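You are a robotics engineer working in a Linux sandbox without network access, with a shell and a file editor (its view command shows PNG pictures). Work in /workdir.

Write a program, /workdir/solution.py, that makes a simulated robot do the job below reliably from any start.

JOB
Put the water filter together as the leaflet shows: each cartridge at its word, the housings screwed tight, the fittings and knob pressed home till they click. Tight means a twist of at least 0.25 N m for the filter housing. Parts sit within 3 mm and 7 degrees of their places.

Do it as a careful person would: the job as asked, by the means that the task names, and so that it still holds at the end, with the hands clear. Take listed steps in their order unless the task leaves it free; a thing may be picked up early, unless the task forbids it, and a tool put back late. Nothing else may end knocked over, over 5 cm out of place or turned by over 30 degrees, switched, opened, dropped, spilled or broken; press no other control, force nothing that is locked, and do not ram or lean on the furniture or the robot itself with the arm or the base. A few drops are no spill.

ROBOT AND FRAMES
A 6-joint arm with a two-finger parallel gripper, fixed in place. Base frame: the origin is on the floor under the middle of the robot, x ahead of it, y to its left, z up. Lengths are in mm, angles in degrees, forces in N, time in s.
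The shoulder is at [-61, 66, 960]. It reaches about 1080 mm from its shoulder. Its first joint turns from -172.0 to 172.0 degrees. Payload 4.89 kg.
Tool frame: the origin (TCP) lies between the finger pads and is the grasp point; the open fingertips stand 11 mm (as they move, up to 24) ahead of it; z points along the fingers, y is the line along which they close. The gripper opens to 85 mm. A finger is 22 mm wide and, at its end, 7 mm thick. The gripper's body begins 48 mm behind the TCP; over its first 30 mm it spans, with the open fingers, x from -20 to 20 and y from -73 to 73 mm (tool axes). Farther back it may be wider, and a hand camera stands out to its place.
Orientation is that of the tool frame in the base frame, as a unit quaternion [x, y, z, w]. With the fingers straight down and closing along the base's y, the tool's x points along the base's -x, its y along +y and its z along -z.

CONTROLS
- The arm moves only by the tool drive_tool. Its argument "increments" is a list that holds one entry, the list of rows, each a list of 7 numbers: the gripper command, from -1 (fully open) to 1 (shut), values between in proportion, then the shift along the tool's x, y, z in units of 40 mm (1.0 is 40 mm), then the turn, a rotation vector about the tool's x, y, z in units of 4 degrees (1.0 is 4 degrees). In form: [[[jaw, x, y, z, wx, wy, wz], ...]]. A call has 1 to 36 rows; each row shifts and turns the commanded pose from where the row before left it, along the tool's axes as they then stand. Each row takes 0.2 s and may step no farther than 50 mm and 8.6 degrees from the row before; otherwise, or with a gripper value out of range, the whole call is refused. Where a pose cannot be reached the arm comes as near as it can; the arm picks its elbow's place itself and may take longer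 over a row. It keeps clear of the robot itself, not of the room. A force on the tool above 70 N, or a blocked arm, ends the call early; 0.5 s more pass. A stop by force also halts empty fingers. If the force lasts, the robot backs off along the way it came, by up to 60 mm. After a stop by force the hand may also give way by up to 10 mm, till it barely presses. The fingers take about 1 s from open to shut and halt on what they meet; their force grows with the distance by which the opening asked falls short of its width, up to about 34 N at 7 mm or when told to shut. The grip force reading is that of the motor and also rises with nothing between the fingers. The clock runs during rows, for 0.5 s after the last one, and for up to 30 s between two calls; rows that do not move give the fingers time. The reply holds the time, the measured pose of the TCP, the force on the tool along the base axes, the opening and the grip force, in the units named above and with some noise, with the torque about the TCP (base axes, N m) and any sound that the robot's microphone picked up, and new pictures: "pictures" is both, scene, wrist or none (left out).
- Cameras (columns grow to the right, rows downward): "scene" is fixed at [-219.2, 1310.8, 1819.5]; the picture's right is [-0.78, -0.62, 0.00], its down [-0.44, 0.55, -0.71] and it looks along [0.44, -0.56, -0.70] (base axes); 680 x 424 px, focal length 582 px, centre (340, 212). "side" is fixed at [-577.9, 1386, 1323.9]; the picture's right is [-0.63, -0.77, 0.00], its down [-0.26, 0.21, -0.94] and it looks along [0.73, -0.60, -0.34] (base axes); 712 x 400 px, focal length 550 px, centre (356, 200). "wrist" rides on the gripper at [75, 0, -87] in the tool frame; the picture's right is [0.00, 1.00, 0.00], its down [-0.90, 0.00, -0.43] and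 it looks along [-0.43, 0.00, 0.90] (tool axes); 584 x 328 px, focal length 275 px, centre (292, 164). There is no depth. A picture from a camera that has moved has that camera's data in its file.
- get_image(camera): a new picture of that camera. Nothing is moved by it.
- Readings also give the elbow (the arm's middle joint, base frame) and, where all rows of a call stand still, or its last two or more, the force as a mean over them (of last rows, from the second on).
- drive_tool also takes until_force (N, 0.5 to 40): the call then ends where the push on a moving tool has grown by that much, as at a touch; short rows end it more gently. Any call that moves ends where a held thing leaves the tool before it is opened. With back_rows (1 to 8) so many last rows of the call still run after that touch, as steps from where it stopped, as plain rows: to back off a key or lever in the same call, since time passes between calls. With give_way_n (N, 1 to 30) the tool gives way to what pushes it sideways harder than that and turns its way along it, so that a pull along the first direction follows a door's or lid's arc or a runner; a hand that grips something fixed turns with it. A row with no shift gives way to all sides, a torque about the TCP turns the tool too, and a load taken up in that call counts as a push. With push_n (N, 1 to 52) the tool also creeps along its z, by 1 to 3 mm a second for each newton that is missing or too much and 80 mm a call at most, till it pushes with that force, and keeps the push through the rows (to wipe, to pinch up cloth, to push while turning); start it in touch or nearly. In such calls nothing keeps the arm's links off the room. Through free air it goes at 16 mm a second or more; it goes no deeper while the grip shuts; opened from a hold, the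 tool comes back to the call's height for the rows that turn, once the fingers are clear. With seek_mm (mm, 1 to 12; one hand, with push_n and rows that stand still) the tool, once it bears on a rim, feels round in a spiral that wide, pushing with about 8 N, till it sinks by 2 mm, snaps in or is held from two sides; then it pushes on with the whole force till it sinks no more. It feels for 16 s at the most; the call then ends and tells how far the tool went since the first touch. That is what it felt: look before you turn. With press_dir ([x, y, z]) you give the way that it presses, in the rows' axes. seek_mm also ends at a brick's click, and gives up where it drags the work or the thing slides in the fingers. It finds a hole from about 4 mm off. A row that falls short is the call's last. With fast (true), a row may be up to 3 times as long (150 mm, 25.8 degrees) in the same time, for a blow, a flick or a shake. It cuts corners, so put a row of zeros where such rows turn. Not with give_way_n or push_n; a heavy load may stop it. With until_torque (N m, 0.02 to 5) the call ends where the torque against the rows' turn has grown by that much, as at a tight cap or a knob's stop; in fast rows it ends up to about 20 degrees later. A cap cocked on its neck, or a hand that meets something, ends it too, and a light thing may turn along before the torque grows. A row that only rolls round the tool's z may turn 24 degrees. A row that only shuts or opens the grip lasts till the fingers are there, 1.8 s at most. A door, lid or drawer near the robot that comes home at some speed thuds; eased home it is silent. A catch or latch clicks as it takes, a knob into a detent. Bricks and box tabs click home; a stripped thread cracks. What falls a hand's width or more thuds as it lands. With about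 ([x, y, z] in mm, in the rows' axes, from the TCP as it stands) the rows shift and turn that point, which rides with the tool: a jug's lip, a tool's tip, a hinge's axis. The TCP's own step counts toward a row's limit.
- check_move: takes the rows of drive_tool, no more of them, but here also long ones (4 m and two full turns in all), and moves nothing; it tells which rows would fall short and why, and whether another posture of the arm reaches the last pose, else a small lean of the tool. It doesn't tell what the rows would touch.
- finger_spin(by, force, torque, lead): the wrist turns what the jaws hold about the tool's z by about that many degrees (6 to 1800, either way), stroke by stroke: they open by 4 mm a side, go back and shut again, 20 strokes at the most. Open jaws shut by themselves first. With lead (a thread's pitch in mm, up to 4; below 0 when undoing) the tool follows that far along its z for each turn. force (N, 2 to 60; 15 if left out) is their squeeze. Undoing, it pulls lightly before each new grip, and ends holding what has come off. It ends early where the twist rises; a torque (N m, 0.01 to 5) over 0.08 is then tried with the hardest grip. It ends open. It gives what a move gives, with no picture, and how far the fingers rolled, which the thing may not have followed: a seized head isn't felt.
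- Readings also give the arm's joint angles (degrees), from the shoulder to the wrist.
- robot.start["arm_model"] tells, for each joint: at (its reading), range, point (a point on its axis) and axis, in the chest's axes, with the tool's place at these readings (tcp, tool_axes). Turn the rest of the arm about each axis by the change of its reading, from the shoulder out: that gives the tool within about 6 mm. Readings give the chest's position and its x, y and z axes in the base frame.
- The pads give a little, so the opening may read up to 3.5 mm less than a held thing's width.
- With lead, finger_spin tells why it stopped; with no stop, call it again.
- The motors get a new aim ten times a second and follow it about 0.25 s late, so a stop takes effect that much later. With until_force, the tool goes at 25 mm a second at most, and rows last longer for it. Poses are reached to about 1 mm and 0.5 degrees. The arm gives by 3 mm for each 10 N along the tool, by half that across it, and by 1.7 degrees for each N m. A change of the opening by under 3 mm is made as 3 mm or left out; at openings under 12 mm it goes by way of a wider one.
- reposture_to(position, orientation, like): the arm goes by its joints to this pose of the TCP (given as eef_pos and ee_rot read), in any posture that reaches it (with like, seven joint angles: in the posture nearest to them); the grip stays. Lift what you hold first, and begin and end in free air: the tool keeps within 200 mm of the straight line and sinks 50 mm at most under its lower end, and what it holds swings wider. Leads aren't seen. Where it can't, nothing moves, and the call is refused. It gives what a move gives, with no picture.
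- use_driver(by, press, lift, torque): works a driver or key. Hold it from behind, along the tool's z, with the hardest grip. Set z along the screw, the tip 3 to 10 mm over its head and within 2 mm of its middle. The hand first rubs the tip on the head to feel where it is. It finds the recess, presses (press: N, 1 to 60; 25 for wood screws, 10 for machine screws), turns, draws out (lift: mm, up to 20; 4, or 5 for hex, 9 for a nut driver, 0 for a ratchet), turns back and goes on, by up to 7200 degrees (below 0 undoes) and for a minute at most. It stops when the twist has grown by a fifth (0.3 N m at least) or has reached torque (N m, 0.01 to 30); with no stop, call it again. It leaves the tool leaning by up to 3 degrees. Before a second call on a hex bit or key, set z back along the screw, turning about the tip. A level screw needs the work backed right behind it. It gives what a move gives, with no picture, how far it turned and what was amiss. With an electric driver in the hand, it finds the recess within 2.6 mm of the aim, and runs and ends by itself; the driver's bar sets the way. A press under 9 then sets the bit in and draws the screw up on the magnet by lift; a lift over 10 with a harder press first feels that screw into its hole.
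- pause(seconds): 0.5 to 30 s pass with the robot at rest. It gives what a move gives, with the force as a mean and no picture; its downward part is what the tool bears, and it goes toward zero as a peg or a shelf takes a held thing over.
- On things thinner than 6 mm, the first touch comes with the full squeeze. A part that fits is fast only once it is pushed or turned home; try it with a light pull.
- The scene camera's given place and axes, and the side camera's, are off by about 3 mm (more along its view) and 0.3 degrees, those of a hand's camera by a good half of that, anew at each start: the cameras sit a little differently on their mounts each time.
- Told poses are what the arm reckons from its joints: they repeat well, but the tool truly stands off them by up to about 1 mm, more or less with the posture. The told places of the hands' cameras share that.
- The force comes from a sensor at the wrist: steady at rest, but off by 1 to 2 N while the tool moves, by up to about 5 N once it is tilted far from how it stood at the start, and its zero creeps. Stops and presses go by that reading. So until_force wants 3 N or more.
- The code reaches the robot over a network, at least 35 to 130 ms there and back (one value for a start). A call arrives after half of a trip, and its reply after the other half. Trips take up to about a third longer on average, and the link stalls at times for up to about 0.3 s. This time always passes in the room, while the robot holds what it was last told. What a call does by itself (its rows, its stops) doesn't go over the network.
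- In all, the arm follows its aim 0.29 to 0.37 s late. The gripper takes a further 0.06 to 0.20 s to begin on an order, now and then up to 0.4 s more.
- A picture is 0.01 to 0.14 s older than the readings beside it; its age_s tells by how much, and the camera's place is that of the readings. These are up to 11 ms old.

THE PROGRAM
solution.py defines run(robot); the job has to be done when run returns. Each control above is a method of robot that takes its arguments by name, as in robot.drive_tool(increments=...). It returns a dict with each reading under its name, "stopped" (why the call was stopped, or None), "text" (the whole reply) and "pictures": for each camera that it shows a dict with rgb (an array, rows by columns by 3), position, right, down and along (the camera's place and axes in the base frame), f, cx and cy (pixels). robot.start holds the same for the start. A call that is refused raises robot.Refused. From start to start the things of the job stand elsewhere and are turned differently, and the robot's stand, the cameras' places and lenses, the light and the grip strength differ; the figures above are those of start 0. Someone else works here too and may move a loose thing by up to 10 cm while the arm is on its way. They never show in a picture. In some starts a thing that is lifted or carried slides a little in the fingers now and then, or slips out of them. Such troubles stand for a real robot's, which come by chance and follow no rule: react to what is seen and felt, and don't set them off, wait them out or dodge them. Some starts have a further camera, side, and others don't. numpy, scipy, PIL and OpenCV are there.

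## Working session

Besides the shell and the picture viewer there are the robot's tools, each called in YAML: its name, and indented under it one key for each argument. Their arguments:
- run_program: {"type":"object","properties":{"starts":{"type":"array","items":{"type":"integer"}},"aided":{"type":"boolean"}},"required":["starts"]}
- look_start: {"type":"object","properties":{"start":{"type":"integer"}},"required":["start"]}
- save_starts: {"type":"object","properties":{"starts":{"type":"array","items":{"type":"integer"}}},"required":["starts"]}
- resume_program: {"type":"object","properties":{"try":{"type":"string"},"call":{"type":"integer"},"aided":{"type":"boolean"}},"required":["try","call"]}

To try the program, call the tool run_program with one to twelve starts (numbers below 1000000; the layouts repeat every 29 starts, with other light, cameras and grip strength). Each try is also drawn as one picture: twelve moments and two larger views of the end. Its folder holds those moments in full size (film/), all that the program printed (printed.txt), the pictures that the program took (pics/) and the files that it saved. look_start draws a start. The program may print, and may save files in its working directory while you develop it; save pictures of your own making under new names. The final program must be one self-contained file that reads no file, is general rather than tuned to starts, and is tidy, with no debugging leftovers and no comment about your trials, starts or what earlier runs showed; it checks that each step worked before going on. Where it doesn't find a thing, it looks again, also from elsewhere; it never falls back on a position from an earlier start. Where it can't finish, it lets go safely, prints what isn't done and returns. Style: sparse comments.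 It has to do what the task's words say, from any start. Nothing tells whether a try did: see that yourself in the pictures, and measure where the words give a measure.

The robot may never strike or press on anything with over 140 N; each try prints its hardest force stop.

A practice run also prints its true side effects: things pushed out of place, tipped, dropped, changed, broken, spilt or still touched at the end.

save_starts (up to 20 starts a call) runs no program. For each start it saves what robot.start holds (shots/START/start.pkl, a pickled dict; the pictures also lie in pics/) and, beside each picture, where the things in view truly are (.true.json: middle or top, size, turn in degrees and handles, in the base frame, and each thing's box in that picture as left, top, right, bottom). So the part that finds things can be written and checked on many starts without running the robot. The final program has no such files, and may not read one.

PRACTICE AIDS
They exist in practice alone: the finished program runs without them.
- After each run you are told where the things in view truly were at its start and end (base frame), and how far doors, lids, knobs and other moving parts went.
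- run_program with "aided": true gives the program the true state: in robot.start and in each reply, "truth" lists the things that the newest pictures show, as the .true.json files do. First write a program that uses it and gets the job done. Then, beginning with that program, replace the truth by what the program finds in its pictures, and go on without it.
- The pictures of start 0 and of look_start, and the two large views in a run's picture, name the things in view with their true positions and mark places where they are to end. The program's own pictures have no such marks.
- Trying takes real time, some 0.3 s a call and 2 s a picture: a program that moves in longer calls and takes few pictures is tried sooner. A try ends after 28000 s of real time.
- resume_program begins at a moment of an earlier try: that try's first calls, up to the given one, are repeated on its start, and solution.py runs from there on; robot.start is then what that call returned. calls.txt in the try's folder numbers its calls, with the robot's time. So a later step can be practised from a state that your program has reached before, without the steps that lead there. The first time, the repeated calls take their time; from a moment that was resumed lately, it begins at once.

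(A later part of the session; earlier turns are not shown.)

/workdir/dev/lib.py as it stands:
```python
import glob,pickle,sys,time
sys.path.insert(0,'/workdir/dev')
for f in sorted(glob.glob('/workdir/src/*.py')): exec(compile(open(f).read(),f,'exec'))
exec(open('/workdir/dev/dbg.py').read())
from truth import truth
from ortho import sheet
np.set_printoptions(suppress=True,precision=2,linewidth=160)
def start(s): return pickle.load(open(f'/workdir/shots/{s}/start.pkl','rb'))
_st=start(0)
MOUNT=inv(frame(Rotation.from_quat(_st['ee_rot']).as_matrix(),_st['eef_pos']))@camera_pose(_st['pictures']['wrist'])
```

```bash
cd /workdir; cat src/g_space.py src/h_plan.py dev/dbg.py dev/build.sh
```

```text
# ---------------------------------------------------------------- free space

CELL, CORNER, CELLS = 1.25, np.array([-660., -460]), (880, 1280)


def cell_places(coarse=1):
    rows, columns = np.mgrid[:CELLS[0]:coarse, :CELLS[1]:coarse] + (coarse - 1) / 2
    return CORNER[0] + CELL * columns, CORNER[1] + CELL * rows


@functools.lru_cache(100)
def relief(solid, pose):
    T = np.reshape(pose, (4, 4))
    corners = (apply(T, solid.skin(40))[:, :2] - CORNER) / CELL
    (x0, y0), (x1, y1) = np.clip([corners.min(0) - 8, corners.max(0) + 9], 0, CELLS[::-1]).astype(int)
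    rows, columns = np.mgrid[y0:y1, x0:x1].reshape(2, -1)
    eye = T[:3, 3] + 1e5 * Z
    rays = unit(np.column_stack([CORNER[0] + CELL * columns, CORNER[1] + CELL * rows, 0 * rows]) - eye)
    return rows, columns, eye[2] + solid.cast(apply(inv(T), eye), rays @ T[:3, :3])[0] * rays[:, 2]


def stamped(heights, bench, things):
    """A map of heights over the bench, raised by some things."""
    heights = heights.copy()
    for thing in things:
        rows, columns, tops = relief(thing.kind.solid, tuple((inv(bench) @ thing.T).flat))
        heights[rows, columns] = np.maximum(heights[rows, columns], tops)
    return heights


class Space:
    """What stands on the bench, as a map of heights, and which poses and paths keep clear of it."""

    def __init__(self, bench, heights, failures=()):
        self.bench, self.to_bench, self.heights, self.failures = bench, inv(bench), heights, failures
        self.grown = {}
        coarse = cv2.dilate(heights, np.ones((9, 9), np.uint8))[4::8, 4::8]
        reach = np.hypot(*np.mgrid[-8:9, -8:9]) * 8 * CELL
        self.for_links = ndimage.grey_dilation(coarse, footprint=reach < LINK_GIRTH,
                                               structure=np.sqrt(np.maximum(LINK_GIRTH ** 2 - reach ** 2, 0)))

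    def headroom(self, T, points, margin):
        """How high the lowest of the points, carried to poses T, is over what lies within margin of it."""
        if margin not in self.grown:
            self.grown[margin] = cv2.dilate(self.heights, disc(margin / CELL))
        return self.over(self.grown[margin], CELL, apply(self.to_bench @ T, points))

    @staticmethod
    def over(heights, cell, points):
        column = np.clip((points[..., 0] - CORNER[0]) / cell + .5, 0, heights.shape[1] - 1).astype(int)
        row = np.clip((points[..., 1] - CORNER[1]) / cell + .5, 0, heights.shape[0] - 1).astype(int)
        return (points[..., 2] - heights[row, column]).min(-1)

    def reaches(self, T):
        """Which tool poses the arm can take with its links clear of everything."""
        posture = Posture(T.reshape(-1, 4, 4))
        return posture.possible() & (self.over(self.for_links, 8 * CELL, apply(self.to_bench, posture.links)) > 0)

    def fits(self, T, ok, width, margins, floor=None, load=None):
        """Which of the tool poses marked ok keep pads, knuckles and body that far from everything.

        floor: how near the pads may come to what is under them. load: points of a held thing.
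        """
        tests = list(zip(hand_points(round(width)), margins, (margins[0] if floor is None else floor, *margins[1:])))
        if load is not None:
            tests.append((load, margins[0], margins[0]))
        ok = ok.copy()
        for points, margin, height in tests:
            if ok.any():
                ok[ok] = self.headroom(T[ok], points, margin) > height
        return ok

    def free(self, T, width, margins, floor=None, load=None):
        return self.fits(T.reshape(-1, 4, 4), self.reaches(T), width, margins, floor, load)

    def disfavour(self, poses):
        """A cost for tool poses like those that have not worked before."""
        return sum(8 * (np.linalg.norm(poses[:, :3, 3] - T[:3, 3], axis=1) < 25) * (apart(poses, T) < 20)
                   for T in self.failures)

    def raised(self, T, width, load=None):
        """The pose T, lifted till hand and load are clear."""
        poses = moved(T, np.outer(np.arange(0, 260, 5), Z))
        return poses[self.free(poses, width, SNUG, load=load).argmax()]

    def route(self, start, end, width, load=None):
        """Poses that lead from start to end, or None."""
        A, B = self.raised(start, width, load), self.raised(end, width, load)

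        def passable(P, Q, back=0):
            poses = between(P, Q, 14, 4, back)
            far = np.minimum(*(np.linalg.norm(poses[:, :3, 3] - E[:3, 3], axis=1) + 3 * apart(poses, E)
                               for E in (A, B))) > 50
            return (self.free(poses[far], width, WIDE, load=load).all()
                    and self.free(poses[~far], width, TIGHT, load=load).all())

        def inward(T):
            return unit(unit((HUB - T[:3, 3]) * [1, 1, 0]) - self.bench[:3, 1])

        def leg(P, Q, step):
            return [] if np.allclose(P, Q) else [*between(P, Q, step)]

        low = min(A[2, 3], B[2, 3])
        for height, pull in sorted(itertools.product((0, 20, 45, 75, 110, 150, 200, 260), (0, 50, 130)),
                                   key=lambda option: option[0] + 1.5 * option[1]):
            P, Q = (moved(T, max(0, low + height - T[2, 3]) * Z + pull * inward(T)) for T in (A, B))
            if not self.free(np.array([P, Q]), width, TIGHT, load=load).all():
                continue
            for back in (0, HAND) if angle(A[:3, 2], B[:3, 2]) > 20 else (0,):
                if passable(P, Q, back) and (not pull or passable(A, P) and passable(Q, B)):
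                    rise, sink = leg(start, A, 12) + leg(A, P, 35), leg(Q, B, 35) + leg(B, end, 12)
                    return rise + rise[-1:] + [*between(P, Q, back=back)] + [Q][:len(sink)] + sink
        return None


TIGHT, SNUG, ROOMY, WIDE = (1, 2.5, 5), (2.5, 5, 10), (5, 9, 15), (15, 15, 15)


def first_heights(bench):
    """What is taken to be in the way before the bench has been seen: the robot's stand alone."""
    x, y = cell_places()
    hub = apply(inv(bench), HUB)
    return np.where(np.hypot(x - hub[0], y - hub[1]) < 110, 330, 0).astype(np.float32)


def first_cover(bench, tool):
    """Heights that cover the unseen bench: higher towards the leaflet, but not where the hand already is."""
    x, y = cell_places()
    here = apply(inv(bench), tool[:3, 3])
    return np.minimum(np.clip((y - 110) * 2.5, 175, 420),
                      here[2] - 35 + 2 * np.maximum(np.hypot(x - here[0], y - here[1]) - 110, 0)).astype(np.float32)


def lookouts(mount, target, distance, tilts=(0, 15, 30, 45)):
    """Tool poses from which the hand camera has target in the clear part of its picture."""
    ways = np.array([turn(Z, a) @ turn(Y, t) @ -Z for t in tilts for a in range(0, 360, 30 if t else 360)])
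    level_ways = turn(Z, np.arange(0, 360, 15)) @ X
    along, right = (x.reshape(-1, 3) for x in np.broadcast_arrays(ways[:, None], level_ways))
    down = unit(np.cross(along, right))
    R = np.stack([np.cross(down, along), down, along], -1) @ turn(X, -7)
    return frame(R, target - distance * along) @ inv(mount), angle(along, -Z)


def effort(A, B):
    """About how many rows it takes from pose A to poses B."""
    turned = np.linalg.norm((Posture(B).angles - Posture(A).angles) @ [[1, 0, 0], [0, 1, 0], [0, 0, 1], [1, 0, 0]], axis=-1)
    return np.maximum(np.linalg.norm(B[..., :3, 3] - A[..., :3, 3], axis=-1) / ROW_SHIFT, turned / ROW_TURN)


def within(things, bench, x, y):
    """How far places on the bench lie inside the smallest convex patch that holds the things."""
    points = np.vstack([apply(inv(bench) @ thing.T, thing.kind.points) for thing in things])
    sides = ConvexHull(points[(points[:, 2] < 60) & (points[:, 2] > -2), :2]).equations
    return -(np.multiply.outer(x, sides[:, 0]) + np.multiply.outer(y, sides[:, 1]) + sides[:, 2]).max(-1)


def strange_heights(views, bench, known, complete):
    """Heights that cover whatever stands about besides the known things.

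    complete: the whole kit is known, so that nothing else lies among its parts.
    """
    coarse = 4
    x, y = cell_places(coarse)
    chart = Chart(views, bench, (x[0, 0], y[0, 0]), (x[0, -1] + 1.5 * coarse * CELL, y[-1, 0] + 1.5 * coarse * CELL),
                  coarse * CELL)
    taken = cv2.dilate(stamped(np.zeros(CELLS, np.float32), bench, known), disc(22 / CELL))[2::coarse, 2::coarse] > 0
    if complete:
        taken |= within(known, bench, x, y) > -10
    filled = chart.filled(0)
    front = np.median(np.where(filled, 0, y).min(0)[np.abs(x[0]) < 350])
    strange = cv2.morphologyEx((filled & ~taken & (y > front + 20)).astype(np.uint8), cv2.MORPH_OPEN, disc(2)) > 0
    strange = filled & (cv2.dilate(strange.astype(np.uint8), disc(1)) > 0)
    heights = np.zeros(x.shape, np.float32)
    for z in range(10, 180, 10):
        heights[strange] = z
        strange &= chart.filled(z)
    heights[strange] = np.maximum(175, 2 * (y[strange] - 160))
    heights = np.maximum(heights, 2 * (y - 380))
    return np.maximum(first_heights(bench), np.kron(heights, np.ones((coarse, coarse)))).astype(np.float32)


# ---------------------------------------------------------------- planning grips

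PICK = ((TIGHT, 7, 9), (SNUG, 12, 3), (ROOMY, 18, 0))
PLACE = ((TIGHT, 6, 6), (SNUG, 6, 2), (ROOMY, 6, 0))
FLOOR, STOPOVER = 1.2, 4


def strain(poses):
    """A cost for tool poses that are tilted or near the end of the arm's range."""
    posture = Posture(poses)
    _, _, yaw, roll = np.abs(posture.angles.T)
    return ((angle(poses[:, :3, 2], -Z) / 45) ** 2 + (roll / 150) ** 4 + (yaw / 55) ** 4
            + np.maximum(posture.span - 770, 0) / 12)


class Holds:
    """For each grip on a thing at pose T: the best tool pose, how far the jaws open there, and the cost.

    tiers: margins, spare opening and the cost of having no more room than that, the tightest first.
    """

    def __init__(self, space, kind, T, tiers, grips=None):
        grips = grips or kind.grips
        poses = T @ kind.turns[:, None] @ grips.poses
        tilt, slope = angle(poses[..., :3, 2], -Z), np.abs(90 - angle(poses[..., :3, 1], Z))
        live = (tilt < 78) & (slope < 35)
        live[live] = space.headroom(poses[live], BODY.skin(60), 0) > 5
        retreats = [backed(poses, back) for back in (40, 18, 0)]
        for retreat in retreats[::2]:
            live[live] = space.reaches(retreat[live])
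        cost, gape = np.full(live.shape, np.inf), np.zeros(live.shape)
        for width in np.unique(grips.widths):
            ok = live & (grips.widths == width)
            for margins, spare, dislike in tiers:
                ok = space.fits(poses, ok, width, margins, FLOOR)
                for retreat in retreats[::-1]:
                    ok = space.fits(retreat, ok, width + spare, margins, FLOOR)
                cost[ok], gape[ok] = dislike, width + spare
        ok = np.isfinite(cost)
        cost[ok] += strain(poses[ok]) + slope[ok] / 6 + space.disfavour(poses[ok])
        best = cost.argmin(0), np.arange(cost.shape[1])
        self.poses, self.gapes, self.costs = poses[best], gape[best], cost[best]


class Stop:
    """A pose at which a part can be put down or taken up; with a site, in that site."""

    def __init__(self, space, kind, T, site=None):
        self.space, self.kind, self.T, self.seated = space, kind, T, site is not None
        self.drop, self.hover = (site.drop, site.mouth + 14) if site else (0, 15)

    def picks(self):
        return Holds(self.space, self.kind, self.T, PICK)

    def places(self):
        return Holds(self.space, self.kind, moved(self.T, self.drop * Z), PLACE)


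class Move:
    """Taking a part at one stop, with the tool at hold in the part's frame, and bringing it to target."""

    def __init__(self, start, end, index):
        pick, place = start.picks.poses[index], moved(end.places.poses[index], -end.drop * Z)
        self.hold, self.gape, self.width = inv(start.T) @ pick, start.picks.gapes[index], start.kind.grips.widths[index]
        self.target, self.seated = place @ inv(self.hold), end.seated
        load = apply(inv(self.hold), start.kind.solid.skin(7))
        self.passable = start.space.route(pick, moved(place, end.hover * Z), self.width, load) is not None


def standoff(kind, hold, width):
    """How far back from a grip the fingertips are clear of the thing."""
    return np.clip(tip_reach(width) - apply(inv(hold), kind.points)[:, 2].min() + 12, 30, 65)


class Planner:
    """Finds moves for a part in a space that doesn't hold that part. kit: the things that mark out the bench."""

    def __init__(self, space, part, kit):
        self.space, self.part, self.kit, self.kind = space, part, kit, part.kind
        self.start = Stop(space, self.kind, part.T)

    def grippable(self):
        return np.isfinite(self.start.picks.costs).any()

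    def cheapest(self, goal, stops=()):
        """The cost and the first move of the cheapest chain of moves to the goal, by way of any of the stops."""
        starts, ends = [self.start, *stops], [goal, *stops]
        for _ in range(8):
            legs = (np.array([stop.picks.costs for stop in starts])[:, None] + self.kind.grips.costs
                    + np.array([stop.places.costs for stop in ends]))
            costs, onward = legs.min(-1), np.r_[0, np.full(len(stops), np.inf)]
            for _ in range(2):
                onward[1:] = (costs[1:] + onward).min(1) + STOPOVER
            here, chain = 0, []
            while np.isfinite((costs[0] + onward).min()) and all(move.passable for move in chain):
                there = (costs[here] + onward).argmin()
                index = legs[here, there].argmin()
                chain.append(Move(starts[here], ends[there], index))
                if not chain[-1].passable:
                    ends[there].places.costs[index] = np.inf
                elif there == 0:
                    chain[0].cost, chain[0].legs = (costs[0] + onward).min(), len(chain)  #dbg
                    return (costs[0] + onward).min(), chain[0]
                here = there
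            if not chain:
                break
        return np.inf, None

    def bench_stops(self):
        """For one free spot after another, the poses in which the part could be laid down there."""
        rests = [rest for rest in self.kind.rests[:3] if apply(rest, self.kind.points)[:, 2].min() < 2]
        for x, y in free_spots(self.space, self.kind, self.kit):
            poses = [self.space.bench @ shift(x, y, 0) @ spin(degrees) @ shift(-apply(rest, self.kind.middle) * [1, 1, 0]) @ rest
                     for rest in rests for degrees in range(0, 360 if abs(rest[2, 2]) < .9 or self.kind.repeat else 1, 45)]
            stops = [Stop(self.space, self.kind, T) for T in poses if self.space.headroom(T, self.kind.points, 12) > -2]
            yield [stop for stop in stops if np.isfinite(stop.places.costs).any()]

    def aside(self):
        """A move to free bench."""
        for stops in self.bench_stops() if self.grippable() else ():
            stops.sort(key=lambda stop: (self.start.picks.costs + self.kind.grips.costs + stop.places.costs).min())
            for stop in stops[:2]:
                if move := self.cheapest(stop)[1]:
                    return move
        return None

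    def home(self, site, base):
        """The first move on the part's way to a site. A keyed part may stop in the site turned another way."""
        if not self.grippable():
            return None
        goal = Stop(self.space, self.kind, base @ site.home, site)
        head = self.kind.points[self.kind.points[:, 2] > 17]
        turned = [Stop(self.space, self.kind, T, site) for T in goal.T @ spin(np.arange(45, 360, 45))
                  if self.kind.repeat == 360 and self.space.headroom(T, head, 4) > 2]
        stops, move, enough = [], None, 12 + self.start.picks.costs.min()
        for more in itertools.chain([[], turned], self.bench_stops()):
            stops += more
            cost, move = self.cheapest(goal, stops)
            if cost < enough:
                break
            enough += 4
        return move

    def drag(self):
        """For a part that no grip can take: a pose of the shut fingertips on its top, and the way to slide it."""
        points = apply(self.part.T, self.kind.points)
        tops = points[points[:, 2] > points[:, 2].max() - 1.5]
        tops = tops[np.argsort(np.linalg.norm(tops - self.part.place, axis=1))][::max(1, len(tops) // 6)]
        grips = [G for tilt in (0, 20) for G in spin(np.arange(0, 360, 15)) @ fingertip(tilt)]
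        poses = np.array([moved(G, top) for top in tops for G in grips])
        costs = strain(poses) + self.space.disfavour(poses) + np.repeat(np.arange(len(tops)), len(grips)) / 2
        options = []
        for way in 45 * turn(Z, np.arange(0, 360, 20)) @ X:
            steps = np.outer((.15, .3, .5, .75, 1), way)
            if self.space.headroom(moved(self.part.T, steps), self.kind.points, 0).min() < -2:
                continue
            ok = self.space.free(poses, 0, SNUG, FLOOR)
            for step in steps:
                ok[ok] = self.space.free(moved(poses[ok], step), 0, SNUG, FLOOR)
            picks = Holds(self.space, self.kind, moved(self.part.T, way), PICK).costs + self.kind.grips.costs
            if ok.any():
                best = np.where(ok, costs, np.inf).argmin()
                options.append((costs[best] + min(picks.min(), 40) - np.isfinite(picks).mean() * 20, poses[best], way))
        return min(options, key=lambda option: option[0])[1:] if options else None


def fingertip(tilt):
    """The tool pose that sets the shut fingertips on the origin; tilted, with their lower edge."""
    return frame(turn(Y, tilt) @ DOWN) @ shift(11 * np.sign(tilt), 0, -tip_reach(0))


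def free_spots(space, kind, things):
    """Places among the things with room for a kind, those that the arm reaches best first."""
    x, y = cell_places(8)
    room = ndimage.distance_transform_edt(space.heights[4::8, 4::8] < 1) * 8 * CELL
    places = apply(space.bench, np.stack([x, y, 0 * x], -1))
    score = np.minimum(room, kind.radius + 50) - np.abs(np.linalg.norm((places - HUB)[..., :2], axis=-1) - 600) / 8
    score[(within(things, space.bench, x, y) < kind.radius * .6) | (room < kind.radius * .5 + 14)] = -np.inf
    for _ in range(7):
        best = np.unravel_index(score.argmax(), score.shape)
        if np.isfinite(score[best]):
            yield x[best], y[best]
            score[np.hypot(x - x[best], y - y[best]) < 60] = -np.inf


import os, pickle, time
PICS = []
STOP_AFTER_SURVEY = False
KINDS = {k.name: k for k in [BASE, BLOCK, RACK, LEAFLET] + [k for k, _ in KIT]}
np.set_printoptions(suppress=True, precision=2, linewidth=200)
def note(*a):
    with open('log.txt', 'a') as f: print(*a, file=f)
def delta(A, B, tool):
    p = apply(tool, 14 * Z)
    D = B @ inv(A)
    return str(np.round((apply(D, p) - p) @ tool[:3, :3], 1)) + str(np.round(Rotation.from_matrix(D[:3, :3]).as_rotvec(degrees=True) @ tool[:3, :3], 1))
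def dump(job):
    sites = [s for st in job.steps for s in st]
    return dict(t=job.arm.reply['t'], error=job.error, base=job.base.T, frame=job.frame, strange=job.strange[::4, ::4].copy(), aim=job.arm.aim, jaws=job.arm.jaws,
                loose=[(t.kind.name, t.T, t.slack) for t in job.loose], fitted=[(sites.index(s), s.home) for s in job.fitted])
def load(job, d):
    sites = [s for st in job.steps for s in st]
    job.error, job.base, job.frame = d['error'], Thing(BASE, d['base']), d['frame']
    job.strange = np.kron(d['strange'], np.ones((4, 4))).astype(np.float32)
    job.loose = [Thing(KINDS[n], T, s) for n, T, s in d['loose']]
    job.fitted = [sites[i] for i, _ in d['fitted']]
    for i, h in d['fitted']: sites[i].home = h
def checkpoint(job):
    pickle.dump(dump(job), open('state%02d.pkl' % len(job.fitted), 'wb'))
    note('checkpoint', len(job.fitted), job.arm.reply['t'])
RESUME = None
def restore(job):
    if RESUME and job.arm.reply['t'] > 1:
        d = pickle.load(open(RESUME, 'rb')); load(job, d); job.arm.jaws = d['jaws']
#!/bin/bash
cd /workdir; (cat src/*.py dev/dbg.py; for x in "$@"; do echo "$x"; done) > solution.py; python -c "import solution" && wc -l solution.py; rm -rf __pycache__
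```

```bash
cd /workdir; ls; ls runs | tail -30; ls dev; ls *.png /tmp/*.png 2>/dev/null | head -50
```

```text
dev
pics
runs
shots
solution.py
src
start0
017_start56
018_start60
018_start61
018_start63
018_start66
019_start61
020_start61
020_start68
020_start69
020_start71
020_start73
020_start75
020_start76
020_start77
020_start80
020_start81
020_start82
020_start84
021_start76
022_start60
022_start63
023_start60
023_start63
023_start66
023_start73
024_start60
024_start63
024_start66
024_start73
024_start81
build.sh
cal0.pkl
core0.py
dbg.py
e1.py
e10.py
e11.py
e2.py
e2h.py
e3.py
e4.py
e5.py
e6.py
e7.py
e8.py
e8h.py
e9.py
grip_overlay.py
lg.sh
lib.py
lst.py
m1.png
m2.png
mem.py
mock0.py
mont.py
ortho.py
p1.py
p2.py
p3.py
p4.py
p5.py
p6.py
p7.py
p8.py
q1.py
q2.py
rp.py
s1.py
s2.py
s3.py
s4.py
s5.py
s6.py
s7.py
shape.py
states
sub.py
sv.py
t1.py
t10.py
t2.py
t3.py
t4.py
t5.py
t6.py
t7.py
t8.py
truth.py
v1.py
v2.py
v3.py
vw.py
/tmp/hm.png
/tmp/m.png
/tmp/v.png
```

```bash
cd /workdir; ls runs/ | head -40; ls runs/001*/pics | head; cat dev/lg.sh; cat dev/vw.py; cat dev/rp.py; cat dev/q2.py; cat dev/p1.py; ls dev/states
```

```text
002_start1
004_start0
005_start0
006_start0
007_start0
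008_start0
009_start0
010_start0
011_start0
012_start0
012_start1
012_start2
012_start3
012_start4
012_start5
012_start6
012_start7
013_start0
014_start0
015_start29
015_start30
015_start33
015_start35
015_start36
015_start41
015_start50
015_start56
016_start30
016_start33
016_start35
016_start36
017_start38
017_start41
017_start43
017_start45
017_start49
017_start50
017_start54
017_start56
018_start60
#!/bin/bash
# compact log: lg.sh run start [from-pattern]
f=/workdir/runs/$1_start$2/log.txt
sed -n "/${3:-.}/,\$p" $f | grep -v '^view\|^checkpoint' | sed -e 's/stopped in row \([0-9]*\): the force on the tool changed by as much as was asked; the commanded pose now lies on the row.s line, as far along as the tool got/F@\1/' -e "s/array(//g; s/'//g; s/  */ /g; s/\[ /[/g" | cut -c1-${W:-170}
from rp import *
r=Run(sys.argv[1],sys.argv[2]);k=float(sys.argv[4]);ims=[]
for i in sys.argv[5:]:
    im=cv2.resize(pic(r.files[r.map[int(i)]])['rgb'][...,::-1],None,fx=k,fy=k,interpolation=cv2.INTER_AREA if k<1 else cv2.INTER_CUBIC).copy();cv2.putText(im,i,(3,14),0,.5,(0,255,255),1);ims.append(im)
save(ims,int(sys.argv[3]))
from t6 import *
import re
class Run:
    def __init__(s,run,start,state=0):
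        s.d=f'/workdir/runs/{run}_start{start}/'
        s.files=sorted((f[:-4] for f in glob.glob(s.d+'pics/*_wrist.png')),key=lambda f:int(f.split('/')[-1].split('_')[0]))
        s.st=pickle.load(open(s.d+'state%02d.pkl'%state,'rb')); s.base=s.st['base']
        s.log=open(s.d+'log.txt').read().split('\n')
        s.map={};j=0
        for l in s.log:
            m=re.match(r'view (\d+) \[(.*)\]',l)
            if m:
                t=np.array(m[2].split(),float)
                while np.linalg.norm((camera_pose(json.load(open(s.files[j]+'.json')))@inv(MOUNT))[:3,3]-t)>6: j+=1
                s.map[int(m[1])]=j;j+=1
    def view(s,i,w=30):
        v=View(pic(s.files[s.map[i]]),MOUNT,w); v.correct(s.st['error']); return v
def overlay(v,items,k=3,crop=None):
    im=cv2.resize(v.rgb,None,fx=k,fy=k,interpolation=cv2.INTER_CUBIC)[...,::-1].copy(); pts=[]
    for solid,T,col in items:
        e=Outline(v,solid,T); pts.append(e.uv)
        for u in e.uv: cv2.circle(im,tuple(((u+.5)*k-.5).round().astype(int)),1,col,-1)
    if crop:
        c=((np.vstack(pts).min(0)+np.vstack(pts).max(0))/2*k).astype(int); w,h=crop
        x=int(np.clip(c[0]-w//2,0,im.shape[1]-w));y=int(np.clip(c[1]-h//2,0,im.shape[0]-h)); im=im[y:y+h,x:x+w]
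    return im
def save(ims,cols,f='/tmp/v.png'):
    while len(ims)%cols: ims.append(ims[0]*0)
    if os.path.exists(f): os.remove(f)
    cv2.imwrite(f,np.vstack([np.hstack(ims[i:i+cols]) for i in range(0,len(ims),cols)]))
from rp import *
note=print
import lib
lib.note=print
class A: pass
def job_of(r):
    j=Job.__new__(Job); j.steps=leaflet_steps(); j.failures=[]; j.cover=0; load(j,r.st); return j
if __name__=='__main__':
  ims=[]
  for st,idx,yaw in ((73,(157,158,159,160,162),0),):
    r=Run('023',st,15); j=job_of(r); site=j.steps[-1][0]
    part=[t for t in j.loose if t.kind is SPOUT][0]; 
    for i in idx:
        part.T=j.base.T@site.home@spin(yaw); t=time.time(); v=r.view(i,9 if i==157 else 27)
        j.sight_seated(part,site,v); print(i,round(time.time()-t,2),(inv(j.base.T)@part.T)[:3,2])
  for st in (63,66):
    r=Run('023',st,15); j=job_of(r); site=j.steps[-1][0]
    part=[t for t in j.loose if t.kind is SPOUT][0]
    k=[n for n,l in enumerate(r.log) if l.startswith('seated spout')][0]
    i0=int([l for l in r.log[:k] if l.startswith('view')][-1].split()[1])
    for i in range(i0,i0+4):
        part.T=j.base.T@site.home@spin(-45 if st==66 else 0); v=r.view(i,27)
        j.sight_seated(part,site,v); print(i,(inv(j.base.T)@part.T)[:3,2]); ims.append(overlay(v,[(SPOUT.solid,part.T,(0,0,255))],2,(400,400)))
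  save(ims,4)
from v3 import *
from t6 import pic
import os
def state_from_survey(n):
    d,V,B,E=cal(n);loose=find_leaflet(V[:10],B);ch=Chart(V[:10],B,*AREA);base=Thing(BASE,B)
    for kind,count in [(BLOCK,1),(RACK,1),*KIT]:
        f_=ch.find(kind,kind.rests[:2],[base]+loose,count,enough=.35)
        if len(f_)<count or (kind is SPOUT and n in(50,56)):
            f_=Chart(V,B,*AREA).find(kind,odd_rests(kind)+kind.rests,[base]+loose,count,slack=3);print('odd',n,kind.name,[(t.share,apply(inv(B),t.place)) for t in f_])
        loose+=f_
    H=strange_heights(V[:10]+[View(pic(os.path.dirname(SURV[n])+'/pics/000_scene'))],B,[base]+loose,True)
    return dict(error=E,base=B,frame=B,strange=H[::4,::4].copy(),aim=V[9].tool,loose=[(t.kind.name,t.T,t.slack) for t in loose],fitted=[])
def state_from_pics(p):
    V=[View(pic(f[:-5]),MOUNT) for f in sorted(glob.glob(p+'/pics/*_wrist.json'))[1:13]];S=View(pic(p+'/pics/000_scene'))
    B=find_base(V[3:7]);B=fit(BASE.solid,B,V,(8,8,6,6,5,4,4,3,3,2,2,1.5,1.5),prior=level(B),camera=True)
    loose=find_leaflet(V,B);ch=Chart(V,B,*AREA);base=Thing(BASE,B)
    for kind,count in [(BLOCK,1),(RACK,1),*KIT]:
        f_=ch.find(kind,kind.rests[:2],[base]+loose,count,enough=.35)
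        if len(f_)<count:
            f_+=ch.find(kind,odd_rests(kind)+kind.rests,[base]+loose+f_,count-len(f_),slack=3);print('odd',p,kind.name,[(t.share,apply(inv(B),t.place)) for t in f_])
        loose+=f_
    print(p,[(t.kind.name[:4],round(float(t.share),2)) for t in loose if t.share<.5])
    H=strange_heights(V+[S],B,[base]+loose,True)
    return dict(error=V[0].error,base=B,frame=B,strange=H[::4,::4].copy(),aim=V[9].tool,loose=[(t.kind.name,t.T,t.slack) for t in loose],fitted=[])
def get_state(n):
    f=f'/workdir/dev/states/{n}.pkl';os.makedirs('/workdir/dev/states',exist_ok=True)
    if not os.path.exists(f):
        g=sorted(glob.glob(f'/workdir/runs/*_start{n}/state00.pkl'))
        if g and g[-1]>'/workdir/runs/022': d=pickle.load(open(g[-1],'rb'))
        elif n in SURV: d=state_from_survey(n)
        else: d=state_from_pics([p for p in sorted(glob.glob(f'/workdir/runs/*_start{n}')) if len(glob.glob(p+'/pics/*'))>20][-1])
        pickle.dump(d,open(f,'wb'))
    return pickle.load(open(f,'rb'))
class Dummy:
    start=start(0)
def plan_all(n,verbose=False):
    d=get_state(n);job=Job(Dummy);load(job,d);job.arm.aim=d['aim'];job.extent=[Thing(t.kind,t.T) for t in job.things()]
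    job.seek=lambda k:None;out=[];t0=time.time();moves=0
    for step in job.steps:
        for _ in range(12):
            sites=[s for s in step if s not in job.fitted]
            if not sites: break
            t1=time.time()
            for site in sites:
                try: c=job.choose(site)
                except Stuck: c=None
                if c: break
            else: out.append('FAIL '+sites[0].kind.name);print(n,n%29,' '.join(out),flush=True);return job
            moves+=1
            if c.func==job.drag:
                part,pose,way=c.args;part.T=moved(part.T,way);out.append(f'DRAG {part.kind.name[:4]} {way.round()}');verbose and print(out[-1],flush=True);continue
            part,m,_=c.args;near=standoff(part.kind,m.hold,m.width)
            p=job.path(job.space(),backed(part.T@m.hold,near),m.gape)
            til=[int(angle((T@m.hold)[:3,2],-Z)) for T in (part.T,m.target)]
            part.T=m.target;job.arm.aim=backed(part.T@m.hold,near);dt=time.time()-t1
            fin=job.sits(part,site) and part.kind is site.kind
            if m.cost>13 or not fin or p is None or verbose: out.append(f"{part.kind.name[:4]}{'' if fin else '>port' if m.seated else '>table'}({m.cost:.0f},{til[0]}/{til[1]},w{m.width:.0f}{',%.0fs'%dt if dt>4 else ''}){'' if p else 'NOPATH'}")
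            if verbose: print(out[-1],flush=True)
            if fin:
                if part.kind is HOUSING: site.home=moved(site.home,-6*Z)
                elif part.kind not in CARTRIDGES:
                    sp=7 if part.kind is SPOUT else 0
                    h=Holds(job.space(part),part.kind,job.base.T@site.home,[(a,sp,c) for a,_,c in PLACE],presses(part.kind))
                    if h.costs.min()>4 and part.kind is not SEAL: out.append(f'press {part.kind.name} {h.costs.min():.0f}')
                job.loose.remove(part);job.fitted.append(site)
        else: out.append('LOOP')
    print(n,n%29,' '.join(out),'| %d moves %.0fs'%(moves,time.time()-t0),flush=True);return job
if __name__=='__main__':
    for n in eval(sys.argv[1]): plan_all(n,len(sys.argv)>2)
60.pkl
61.pkl
63.pkl
66.pkl
68.pkl
73.pkl
75.pkl
80.pkl
81.pkl
84.pklls: cannot access 'runs/001*/pics': No such file or directory
```

```bash
cd /workdir; grep -n 'press link' runs/023_start*/log.txt | head -20; ls runs/023_start63 | head -40
```

```text
runs/023_start60/log.txt:230:press link 26 [0.5 1.  1.4] stopped in row 14: the force on the tool changed by as much as was asked; the commanded pose now lies on the row's line, as far along as the tool got [-0.2 -0.7  3.7] []
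runs/023_start60/log.txt:231:press link 38 [0.2 0.3 1. ] stopped in row 16: the force on the tool changed by as much as was asked; the commanded pose now lies on the row's line, as far along as the tool got [-0.2 -0.5  4.1] []
runs/023_start60/log.txt:269:press link 26 [0.5 1.6 1. ] stopped in row 13: the force on the tool changed by as much as was asked; the commanded pose now lies on the row's line, as far along as the tool got [0.2 0.5 2.6] []
runs/023_start60/log.txt:270:press link 38 [0.5 1.6 1. ] stopped in row 14: the force on the tool changed by as much as was asked; the commanded pose now lies on the row's line, as far along as the tool got [ 0.2 -0.7  3.8] []
runs/023_start63/log.txt:308:press link 26 [-0.2  0.7  1.1] stopped in row 13: the force on the tool changed by as much as was asked; the commanded pose now lies on the row's line, as far along as the tool got [-0.3  0.2  3.1] []
runs/023_start63/log.txt:309:press link 38 [-0.4  0.8  1. ] stopped in row 15: the force on the tool changed by as much as was asked; the commanded pose now lies on the row's line, as far along as the tool got [-0.1  0.8  4.6] []
runs/023_start63/log.txt:332:press link 26 [-0.5  0.6  1.3] stopped in row 14: the force on the tool changed by as much as was asked; the commanded pose now lies on the row's line, as far along as the tool got [-0.1  0.4  1.7] []
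runs/023_start63/log.txt:333:press link 38 [-0.4  0.5  1.2] stopped in row 14: the force on the tool changed by as much as was asked; the commanded pose now lies on the row's line, as far along as the tool got [-0.7  0.1  3.8] []
runs/023_start66/log.txt:263:press link 26 [0.1 0.9 1.5] stopped in row 13: the force on the tool changed by as much as was asked; the commanded pose now lies on the row's line, as far along as the tool got [-0.5  0.8  3.5] []
runs/023_start66/log.txt:264:press link 38 [-0.   0.7  1.6] stopped in row 16: the force on the tool changed by as much as was asked; the commanded pose now lies on the row's line, as far along as the tool got [0.1 0.2 3.5] []
runs/023_start66/log.txt:289:press link 26 [0.3 0.7 1.5] stopped in row 12: the force on the tool changed by as much as was asked; the commanded pose now lies on the row's line, as far along as the tool got [-0.2  0.6  3.8] []
runs/023_start66/log.txt:290:press link 38 [0.3 1.2 1.5] stopped in row 15: the force on the tool changed by as much as was asked; the commanded pose now lies on the row's line, as far along as the tool got [-0.9  0.1  4. ] []
runs/023_start73/log.txt:294:press link 26 [-0.7  0.7  1.4] stopped in row 13: the force on the tool changed by as much as was asked; the commanded pose now lies on the row's line, as far along as the tool got [ 0.6 -0.1  3.2] []
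runs/023_start73/log.txt:295:press link 38 [-0.5  0.9  1.3] stopped in row 15: the force on the tool changed by as much as was asked; the commanded pose now lies on the row's line, as far along as the tool got [-0.2 -0.9  6. ] []
runs/023_start73/log.txt:320:press link 26 [-0.1  1.   1.2] stopped in row 12: the force on the tool changed by as much as was asked; the commanded pose now lies on the row's line, as far along as the tool got [0.  1.6 2.6] []
runs/023_start73/log.txt:321:press link 38 [-0.4  1.3  1.2] stopped in row 14: the force on the tool changed by as much as was asked; the commanded pose now lies on the row's line, as far along as the tool got [ 0.2 -0.1  5.9] []
calls.txt
film
film.png
log.txt
pics
printed.txt
solution.py
state00.pkl
state01.pkl
state02.pkl
state03.pkl
state04.pkl
state05.pkl
state06.pkl
state07.pkl
state08.pkl
state09.pkl
state10.pkl
state11.pkl
state12.pkl
state13.pkl
state14.pkl
state15.pkl
```

```bash
cd /workdir; for r in 002_start1 004_start0 005_start0; do echo $r; ls runs/$r/pics | grep png | head -12; ls runs/$r | head; done; ls pics | head
```

```text
002_start1
000_scene.png
000_side.png
000_wrist.png
pics
004_start0
000_scene.png
000_side.png
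000_wrist.png
001_wrist.png
002_wrist.png
003_wrist.png
005_wrist.png
006_wrist.png
007_wrist.png
008_wrist.png
011_wrist.png
012_wrist.png
calls.txt
film
film.png
pics
printed.txt
solution.py
005_start0
000_scene.png
000_side.png
000_wrist.png
015_wrist.png
016_wrist.png
018_wrist.png
019_wrist.png
021_wrist.png
022_wrist.png
024_wrist.png
025_wrist.png
027_wrist.png
calls.txt
film
film.png
log.pkl
pics
printed.txt
solution.py
```

```bash
cd /workdir; python - <<'E'
import cv2,glob,numpy as np
fs=sorted(glob.glob('runs/004_start0/pics/*_wrist.png'))
print(len(fs),[f.split('/')[-1][:3] for f in fs])
ims=[cv2.resize(cv2.imread(f),None,fx=.4,fy=.4,interpolation=cv2.INTER_AREA) for f in fs[:20]]
while len(ims)%5: ims.append(ims[0]*0)
cv2.imwrite('/tmp/m.png',np.vstack([np.hstack(ims[i:i+5]) for i in range(0,len(ims),5)]))
E
```

```text
14 ['000', '001', '002', '003', '005', '006', '007', '008', '011', '012', '013', '015', '016', '017']
```

View /tmp/m.png

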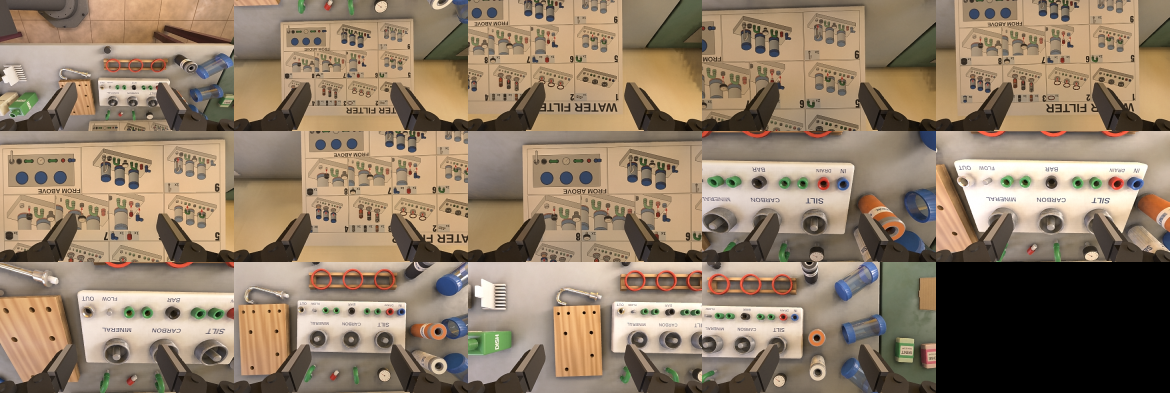

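```bash
cd /workdir; python - <<'E'
import cv2,glob,numpy as np
ims=[cv2.resize(cv2.imread(f'runs/004_start0/pics/{n}_wrist.png')[::-1,::-1],None,fx=2,fy=2,interpolation=cv2.INTER_CUBIC) for n in ('002','003')]
cv2.imwrite('/tmp/m.png',np.vstack(ims))
E
```

```text
(no output)
```

View /tmp/m.png

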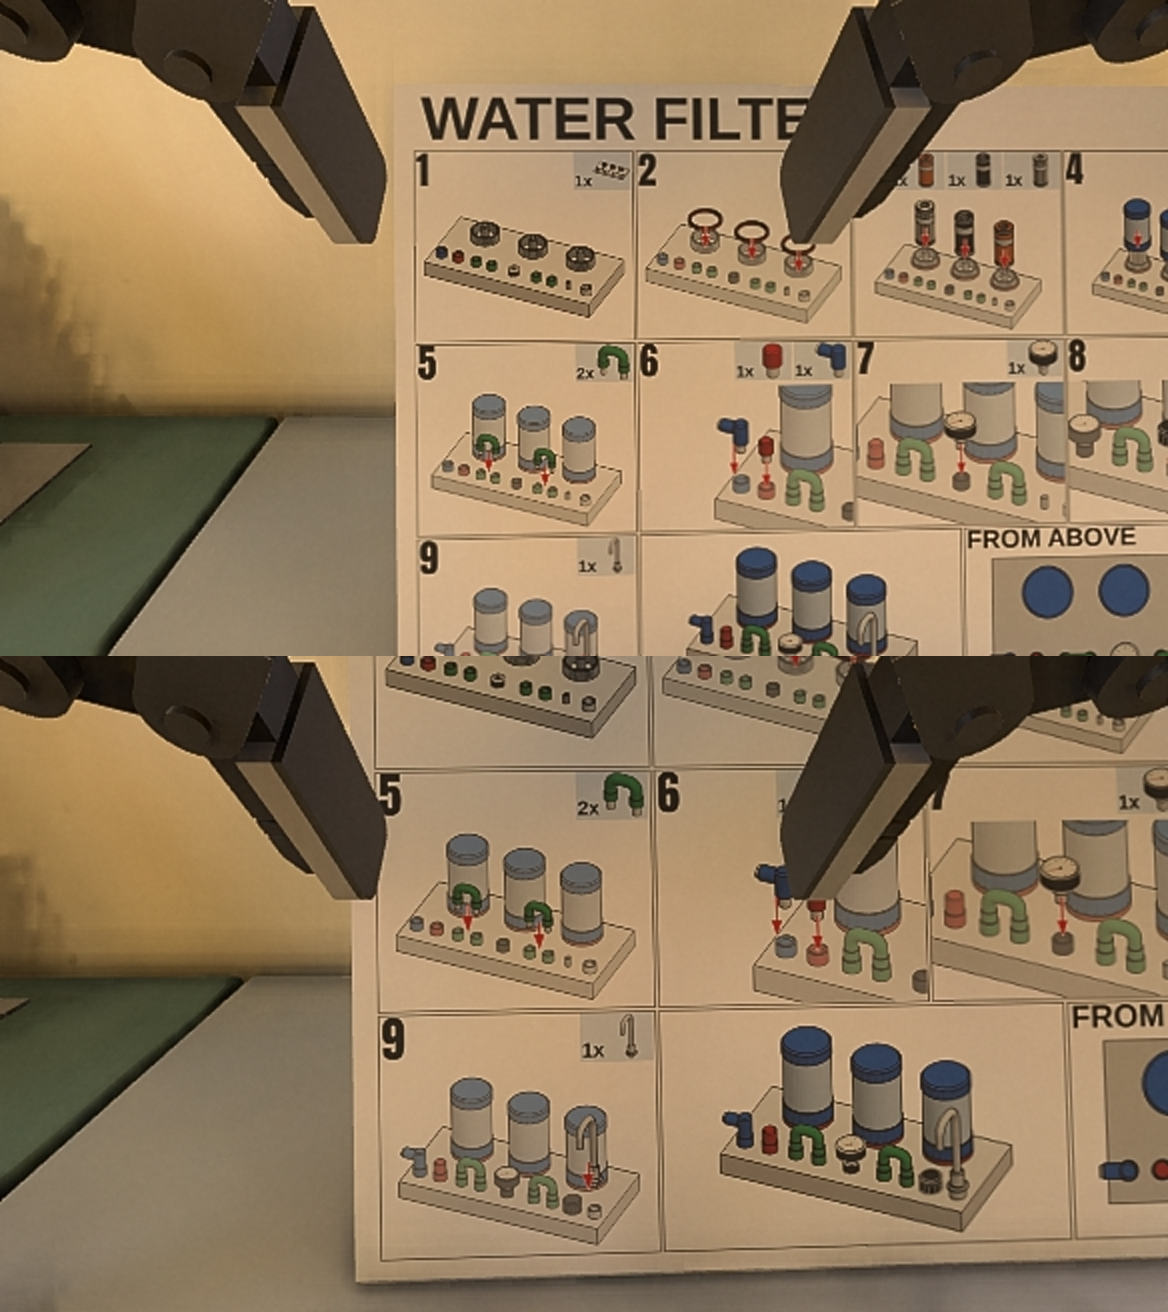

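```bash
cd /workdir; for s in 63 73; do W=120 dev/lg.sh 023 $s 'CARRY link' | grep '^seated\|^press\|^DONE\|^in \|^down\|^lower' | head -42; done; grep -l -i link dev/e*.py
```

```text
seated link 0.63 82 [0. -0.1 0.2 0.9]
seated link 0.67 70 [0.1 -0.6 0.6 0.2]
press link 26 [-0.2 0.7 1.1] F@13 [-0.3 0.2 3.1] []
press link 38 [-0.4 0.8 1. ] F@15 [-0.1 0.8 4.6] []
seated link 0.64 77 [0. -0. 0.2 0.5]
DONE link 616.8
seated link 0.6 93 [0.1 0.5 0.4 1.7]
seated link 0.6 79 [0.1 0.7 0.4 0.3]
press link 26 [-0.5 0.6 1.3] F@14 [-0.1 0.4 1.7] []
press link 38 [-0.4 0.5 1.2] F@14 [-0.7 0.1 3.8] []
seated link 0.65 79 [0.1 0.6 0.3 0.1]
DONE link 661.5
seated stopper 0.66 61 [0.1 1.6 0.3 0. ]
seated stopper 0.61 55 [0.1 2.2 0.3 0. ]
press stopper 26 [-0.1 0. 1.8] F@15 [-1. 1.7 4. ] [heard: snap]
seated stopper 0.69 54 [0. 0.5 0.2 0. ]
DONE stopper 852.2
seated elbow 0.83 79 [0.2 -1.2 1.7 89.9]
seated elbow 0.63 98 [0.1 0.5 0.4 135.7]
seated elbow 0.75 70 [0. -0.1 0.2 86.6]
seated elbow 0.79 102 [0.1 0.9 0.6 1.9]
seated elbow 0.82 88 [0.1 0. 0.5 0.3]
press elbow 26 [-0.4 -0.3 1.9] F@12 [-0.2 1.6 3.2] [heard: snap]
seated elbow 0.77 86 [0. -0.3 0.2 0.9]
DONE elbow 1289.8
seated gauge 0.58 141 [0.1 1.4 0.6 2.9]
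seated gauge 0.64 142 [0. 1.8 0.4 0.1]
press gauge 26 [-0.3 0.3 0.5] F@14 [0.3 0.3 0.9] [heard: snap]
seated gauge 0.66 143 [0. 1. 0.2 0. ]
DONE gauge 1388.8
seated knob 0.6 65 [0. 0.3 0. 0. ]
seated knob 0.65 63 [0.2 0.1 0.5 0. ]
press knob 26 [0.3 0.5 0.1] F@12 [0. 1.7 2.3] [heard: snap]
seated knob 0.63 63 [0.2 -1.2 0.4 0. ]
DONE knob 1444.7
seated spout 0.2 159 [0. 6.8 0.2 0. ]
seated spout 0.23 148 [0. 6.1 0.3 2.3]
seated link 0.61 78 [0.1 -0.6 0.6 0. ]
seated link 0.62 73 [0.1 -0.6 0.5 0.2]
press link 26 [-0.7 0.7 1.4] F@13 [0.6 -0.1 3.2] []
press link 38 [-0.5 0.9 1.3] F@15 [-0.2 -0.9 6. ] []
seated link 0.57 80 [0.1 -0. 0.4 0.8]
DONE link 607.5
seated link 0.55 87 [0.1 0. 0.4 0.1]
seated link 0.56 81 [0.1 -0. 0.5 0.3]
press link 26 [-0.1 1. 1.2] F@12 [0. 1.6 2.6] []
press link 38 [-0.4 1.3 1.2] F@14 [0.2 -0.1 5.9] []
seated link 0.55 84 [0.1 0.1 0.5 0.7]
DONE link 646.9
seated stopper 0.72 60 [0. 1.7 0. 0. ]
seated stopper 0.62 55 [0.1 1.7 0.3 0. ]
press stopper 26 [-0.7 1. 1.8] F@13 [-0.3 0.5 3.2] [heard: snap]
seated stopper 0.63 55 [0.1 0.9 0.3 0. ]
DONE stopper 710.5
seated elbow 0.66 104 [0.1 1.7 0.2 134.2]
seated elbow 0.78 94 [0.1 1. 0.5 0.9]
seated elbow 0.66 91 [0. 2.2 0.3 1.1]
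press elbow 26 [0.1 0.4 2. ] F@15 [-0.8 -0.5 4.1] [heard: snap]
seated elbow 0.64 91 [0. -0.1 0.4 1.8]
DONE elbow 772.5
seated gauge 0.65 143 [0. 1.9 0.2 4.7]
seated gauge 0.58 142 [0. 1.4 0.2 0. ]
seated gauge 0.76 143 [0. 2.4 0.2 1.5]
press gauge 26 [0.2 0.4 0.8] F@12 [0.1 0.7 1.3] [heard: snap]
seated gauge 0.73 142 [0. 1.6 0.1 1.5]
DONE gauge 842.7
seated knob 0.72 64 [0.1 0.3 0.2 0. ]
seated knob 0.74 63 [0.1 1.5 0.4 0. ]
press knob 26 [0.2 -0.4 0.2] F@13 [-0.8 0.4 3.1] [heard: snap]
seated knob 0.35 63 [0.1 -0.1 0.2 0. ]
DONE knob 882.6
seated spout 0.29 156 [0. 5.3 0.4 3.7]
seated spout 0.51 145 [0.1 8.3 0.9 2.4]
dev/e2.py
dev/e3.py
dev/e8.py
dev/e9.py
```

```bash
cd /workdir; cat dev/e11.py; cat dev/sub.py; cat runs/024_start63/printed.txt | tail -5
```

```text
class Trial(Job):
    def insert(self, part, held, move, site):
        arm, kind, width = self.arm, part.kind, move.width
        local, spot = inv(self.base.T) @ move.target, site.home[:3, 3]
        view = self.bring(part, held, width, moved(move.target, (site.mouth + 14) * Z))
        base = self.sight_base(view, spot, [(kind.solid, view.tool @ held)])
        pose = base @ local @ inv(held)
        def height(): return (inv(base @ local) @ arm.pose @ held)[2, 3]
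        def off(): return np.round((arm.pose @ held)[:2, 3] - (base @ local)[:2, 3], 1)
        def still(): arm.follow([arm.aim] * 2, loaded=True)
        down = (pose[:3, :3].T @ -Z).tolist()
        k = 0
        for way in ('plain', 'feel', 'give', 'seek'):
            for e in (0, 1.2, 2, 2.8, 3.8):
                k += 1
                d = e * turn(Z, 100 * k) @ X
                P = moved(pose, d)
                t0 = arm.reply['t']
                arm.follow([*between(arm.aim, moved(P, (site.mouth + 4) * Z), 8)] + [moved(P, (site.mouth + 4) * Z)] * 2)
                F0 = arm.force.copy()
                rec = [f'{way} e={e} d={d[:2].round(1)} at {off()}']
                if way == 'plain':
                    arm.line(moved(P, -1 * Z), 2.2, loaded=True, until_force=14)
                elif way == 'give':
                    arm.line(moved(P, -1 * Z), 2.2, loaded=True, until_force=12, give_way_n=1.5)
                    rec.append(str(arm.stopped)[:40])
                elif way == 'seek':
                    arm.line(moved(P, -1 * Z), 2.2, loaded=True, until_force=5)
                    if height() > 5:
                        arm.follow([arm.aim] * 2, loaded=True, push_n=10, seek_mm=5, press_dir=down)
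                        rec.append(arm.reply['text'].split('\n')[0][:150] + str(arm.stopped)[:150])
                        arm.aim = arm.pose.copy()
                else:
                    arm.line(moved(P, -1 * Z), 2.2, loaded=True, until_force=5)
                    for _ in range(4):
                        if height() < 4: break
                        h = height()
                        A = moved(arm.aim, -3.2 * Z)
                        arm.follow([A] * 3, loaded=True)
                        L = arm.force - F0
                        rec.append(f'h {h:.1f}>{height():.1f} L {L.round(1)}')
                        side = L * [1, 1, 0]
                        if np.linalg.norm(side) < .8: break
                        P = moved(P, unit(side) * .9)
                        arm.line(moved(P, (height() - 1) * Z), 3, loaded=True)
                        arm.line(moved(P, -1 * Z), 2.2, loaded=True, until_force=7)
                still()
                note(*rec, f'| h {height():.1f} off {off()} F {(arm.force - F0).round(1)} turned {apart(arm.pose, pose):.1f} t {arm.reply["t"] - t0:.1f}', arm.heard)
                arm.line(moved(arm.pose, (site.mouth + 6 - height()) * Z), 5, loaded=True, look=e > 3)
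                if e > 3: sight_load(kind, held, self.view())
                self.carrying(part, width)
        raise Stuck('end')


def run(robot):
    job = Trial(robot)
    job.survey(); checkpoint(job)
    job.extent = [Thing(thing.kind, thing.T) for thing in job.things()]
    kind = {'60': STOPPER, '63': GAUGE, '66': KNOB, '73': SPOUT, '81': ELBOW}[os.getcwd().split('start')[-1]]
    site = [s for st in job.steps for s in st if s.kind is kind][0]
    try:
        for _ in range(6):
            with contextlib.suppress(Changed): job.choose(site)()
    except Stuck: pass
def sub(f,a,b):
    f='/workdir/src/'+f+'.py';s=open(f).read(); assert s.count(a)==1,(f,s.count(a),a); open(f,'w').write(s.replace(a,b))
def span(f,a,b,new):
    f='/workdir/src/'+f+'.py';s=open(f).read(); assert s.count(a)==1,(f,s.count(a),a); i=s.index(a);j=s.index(b,i) if b else len(s); open(f,'w').write(s[:i]+new+s[j:])
```

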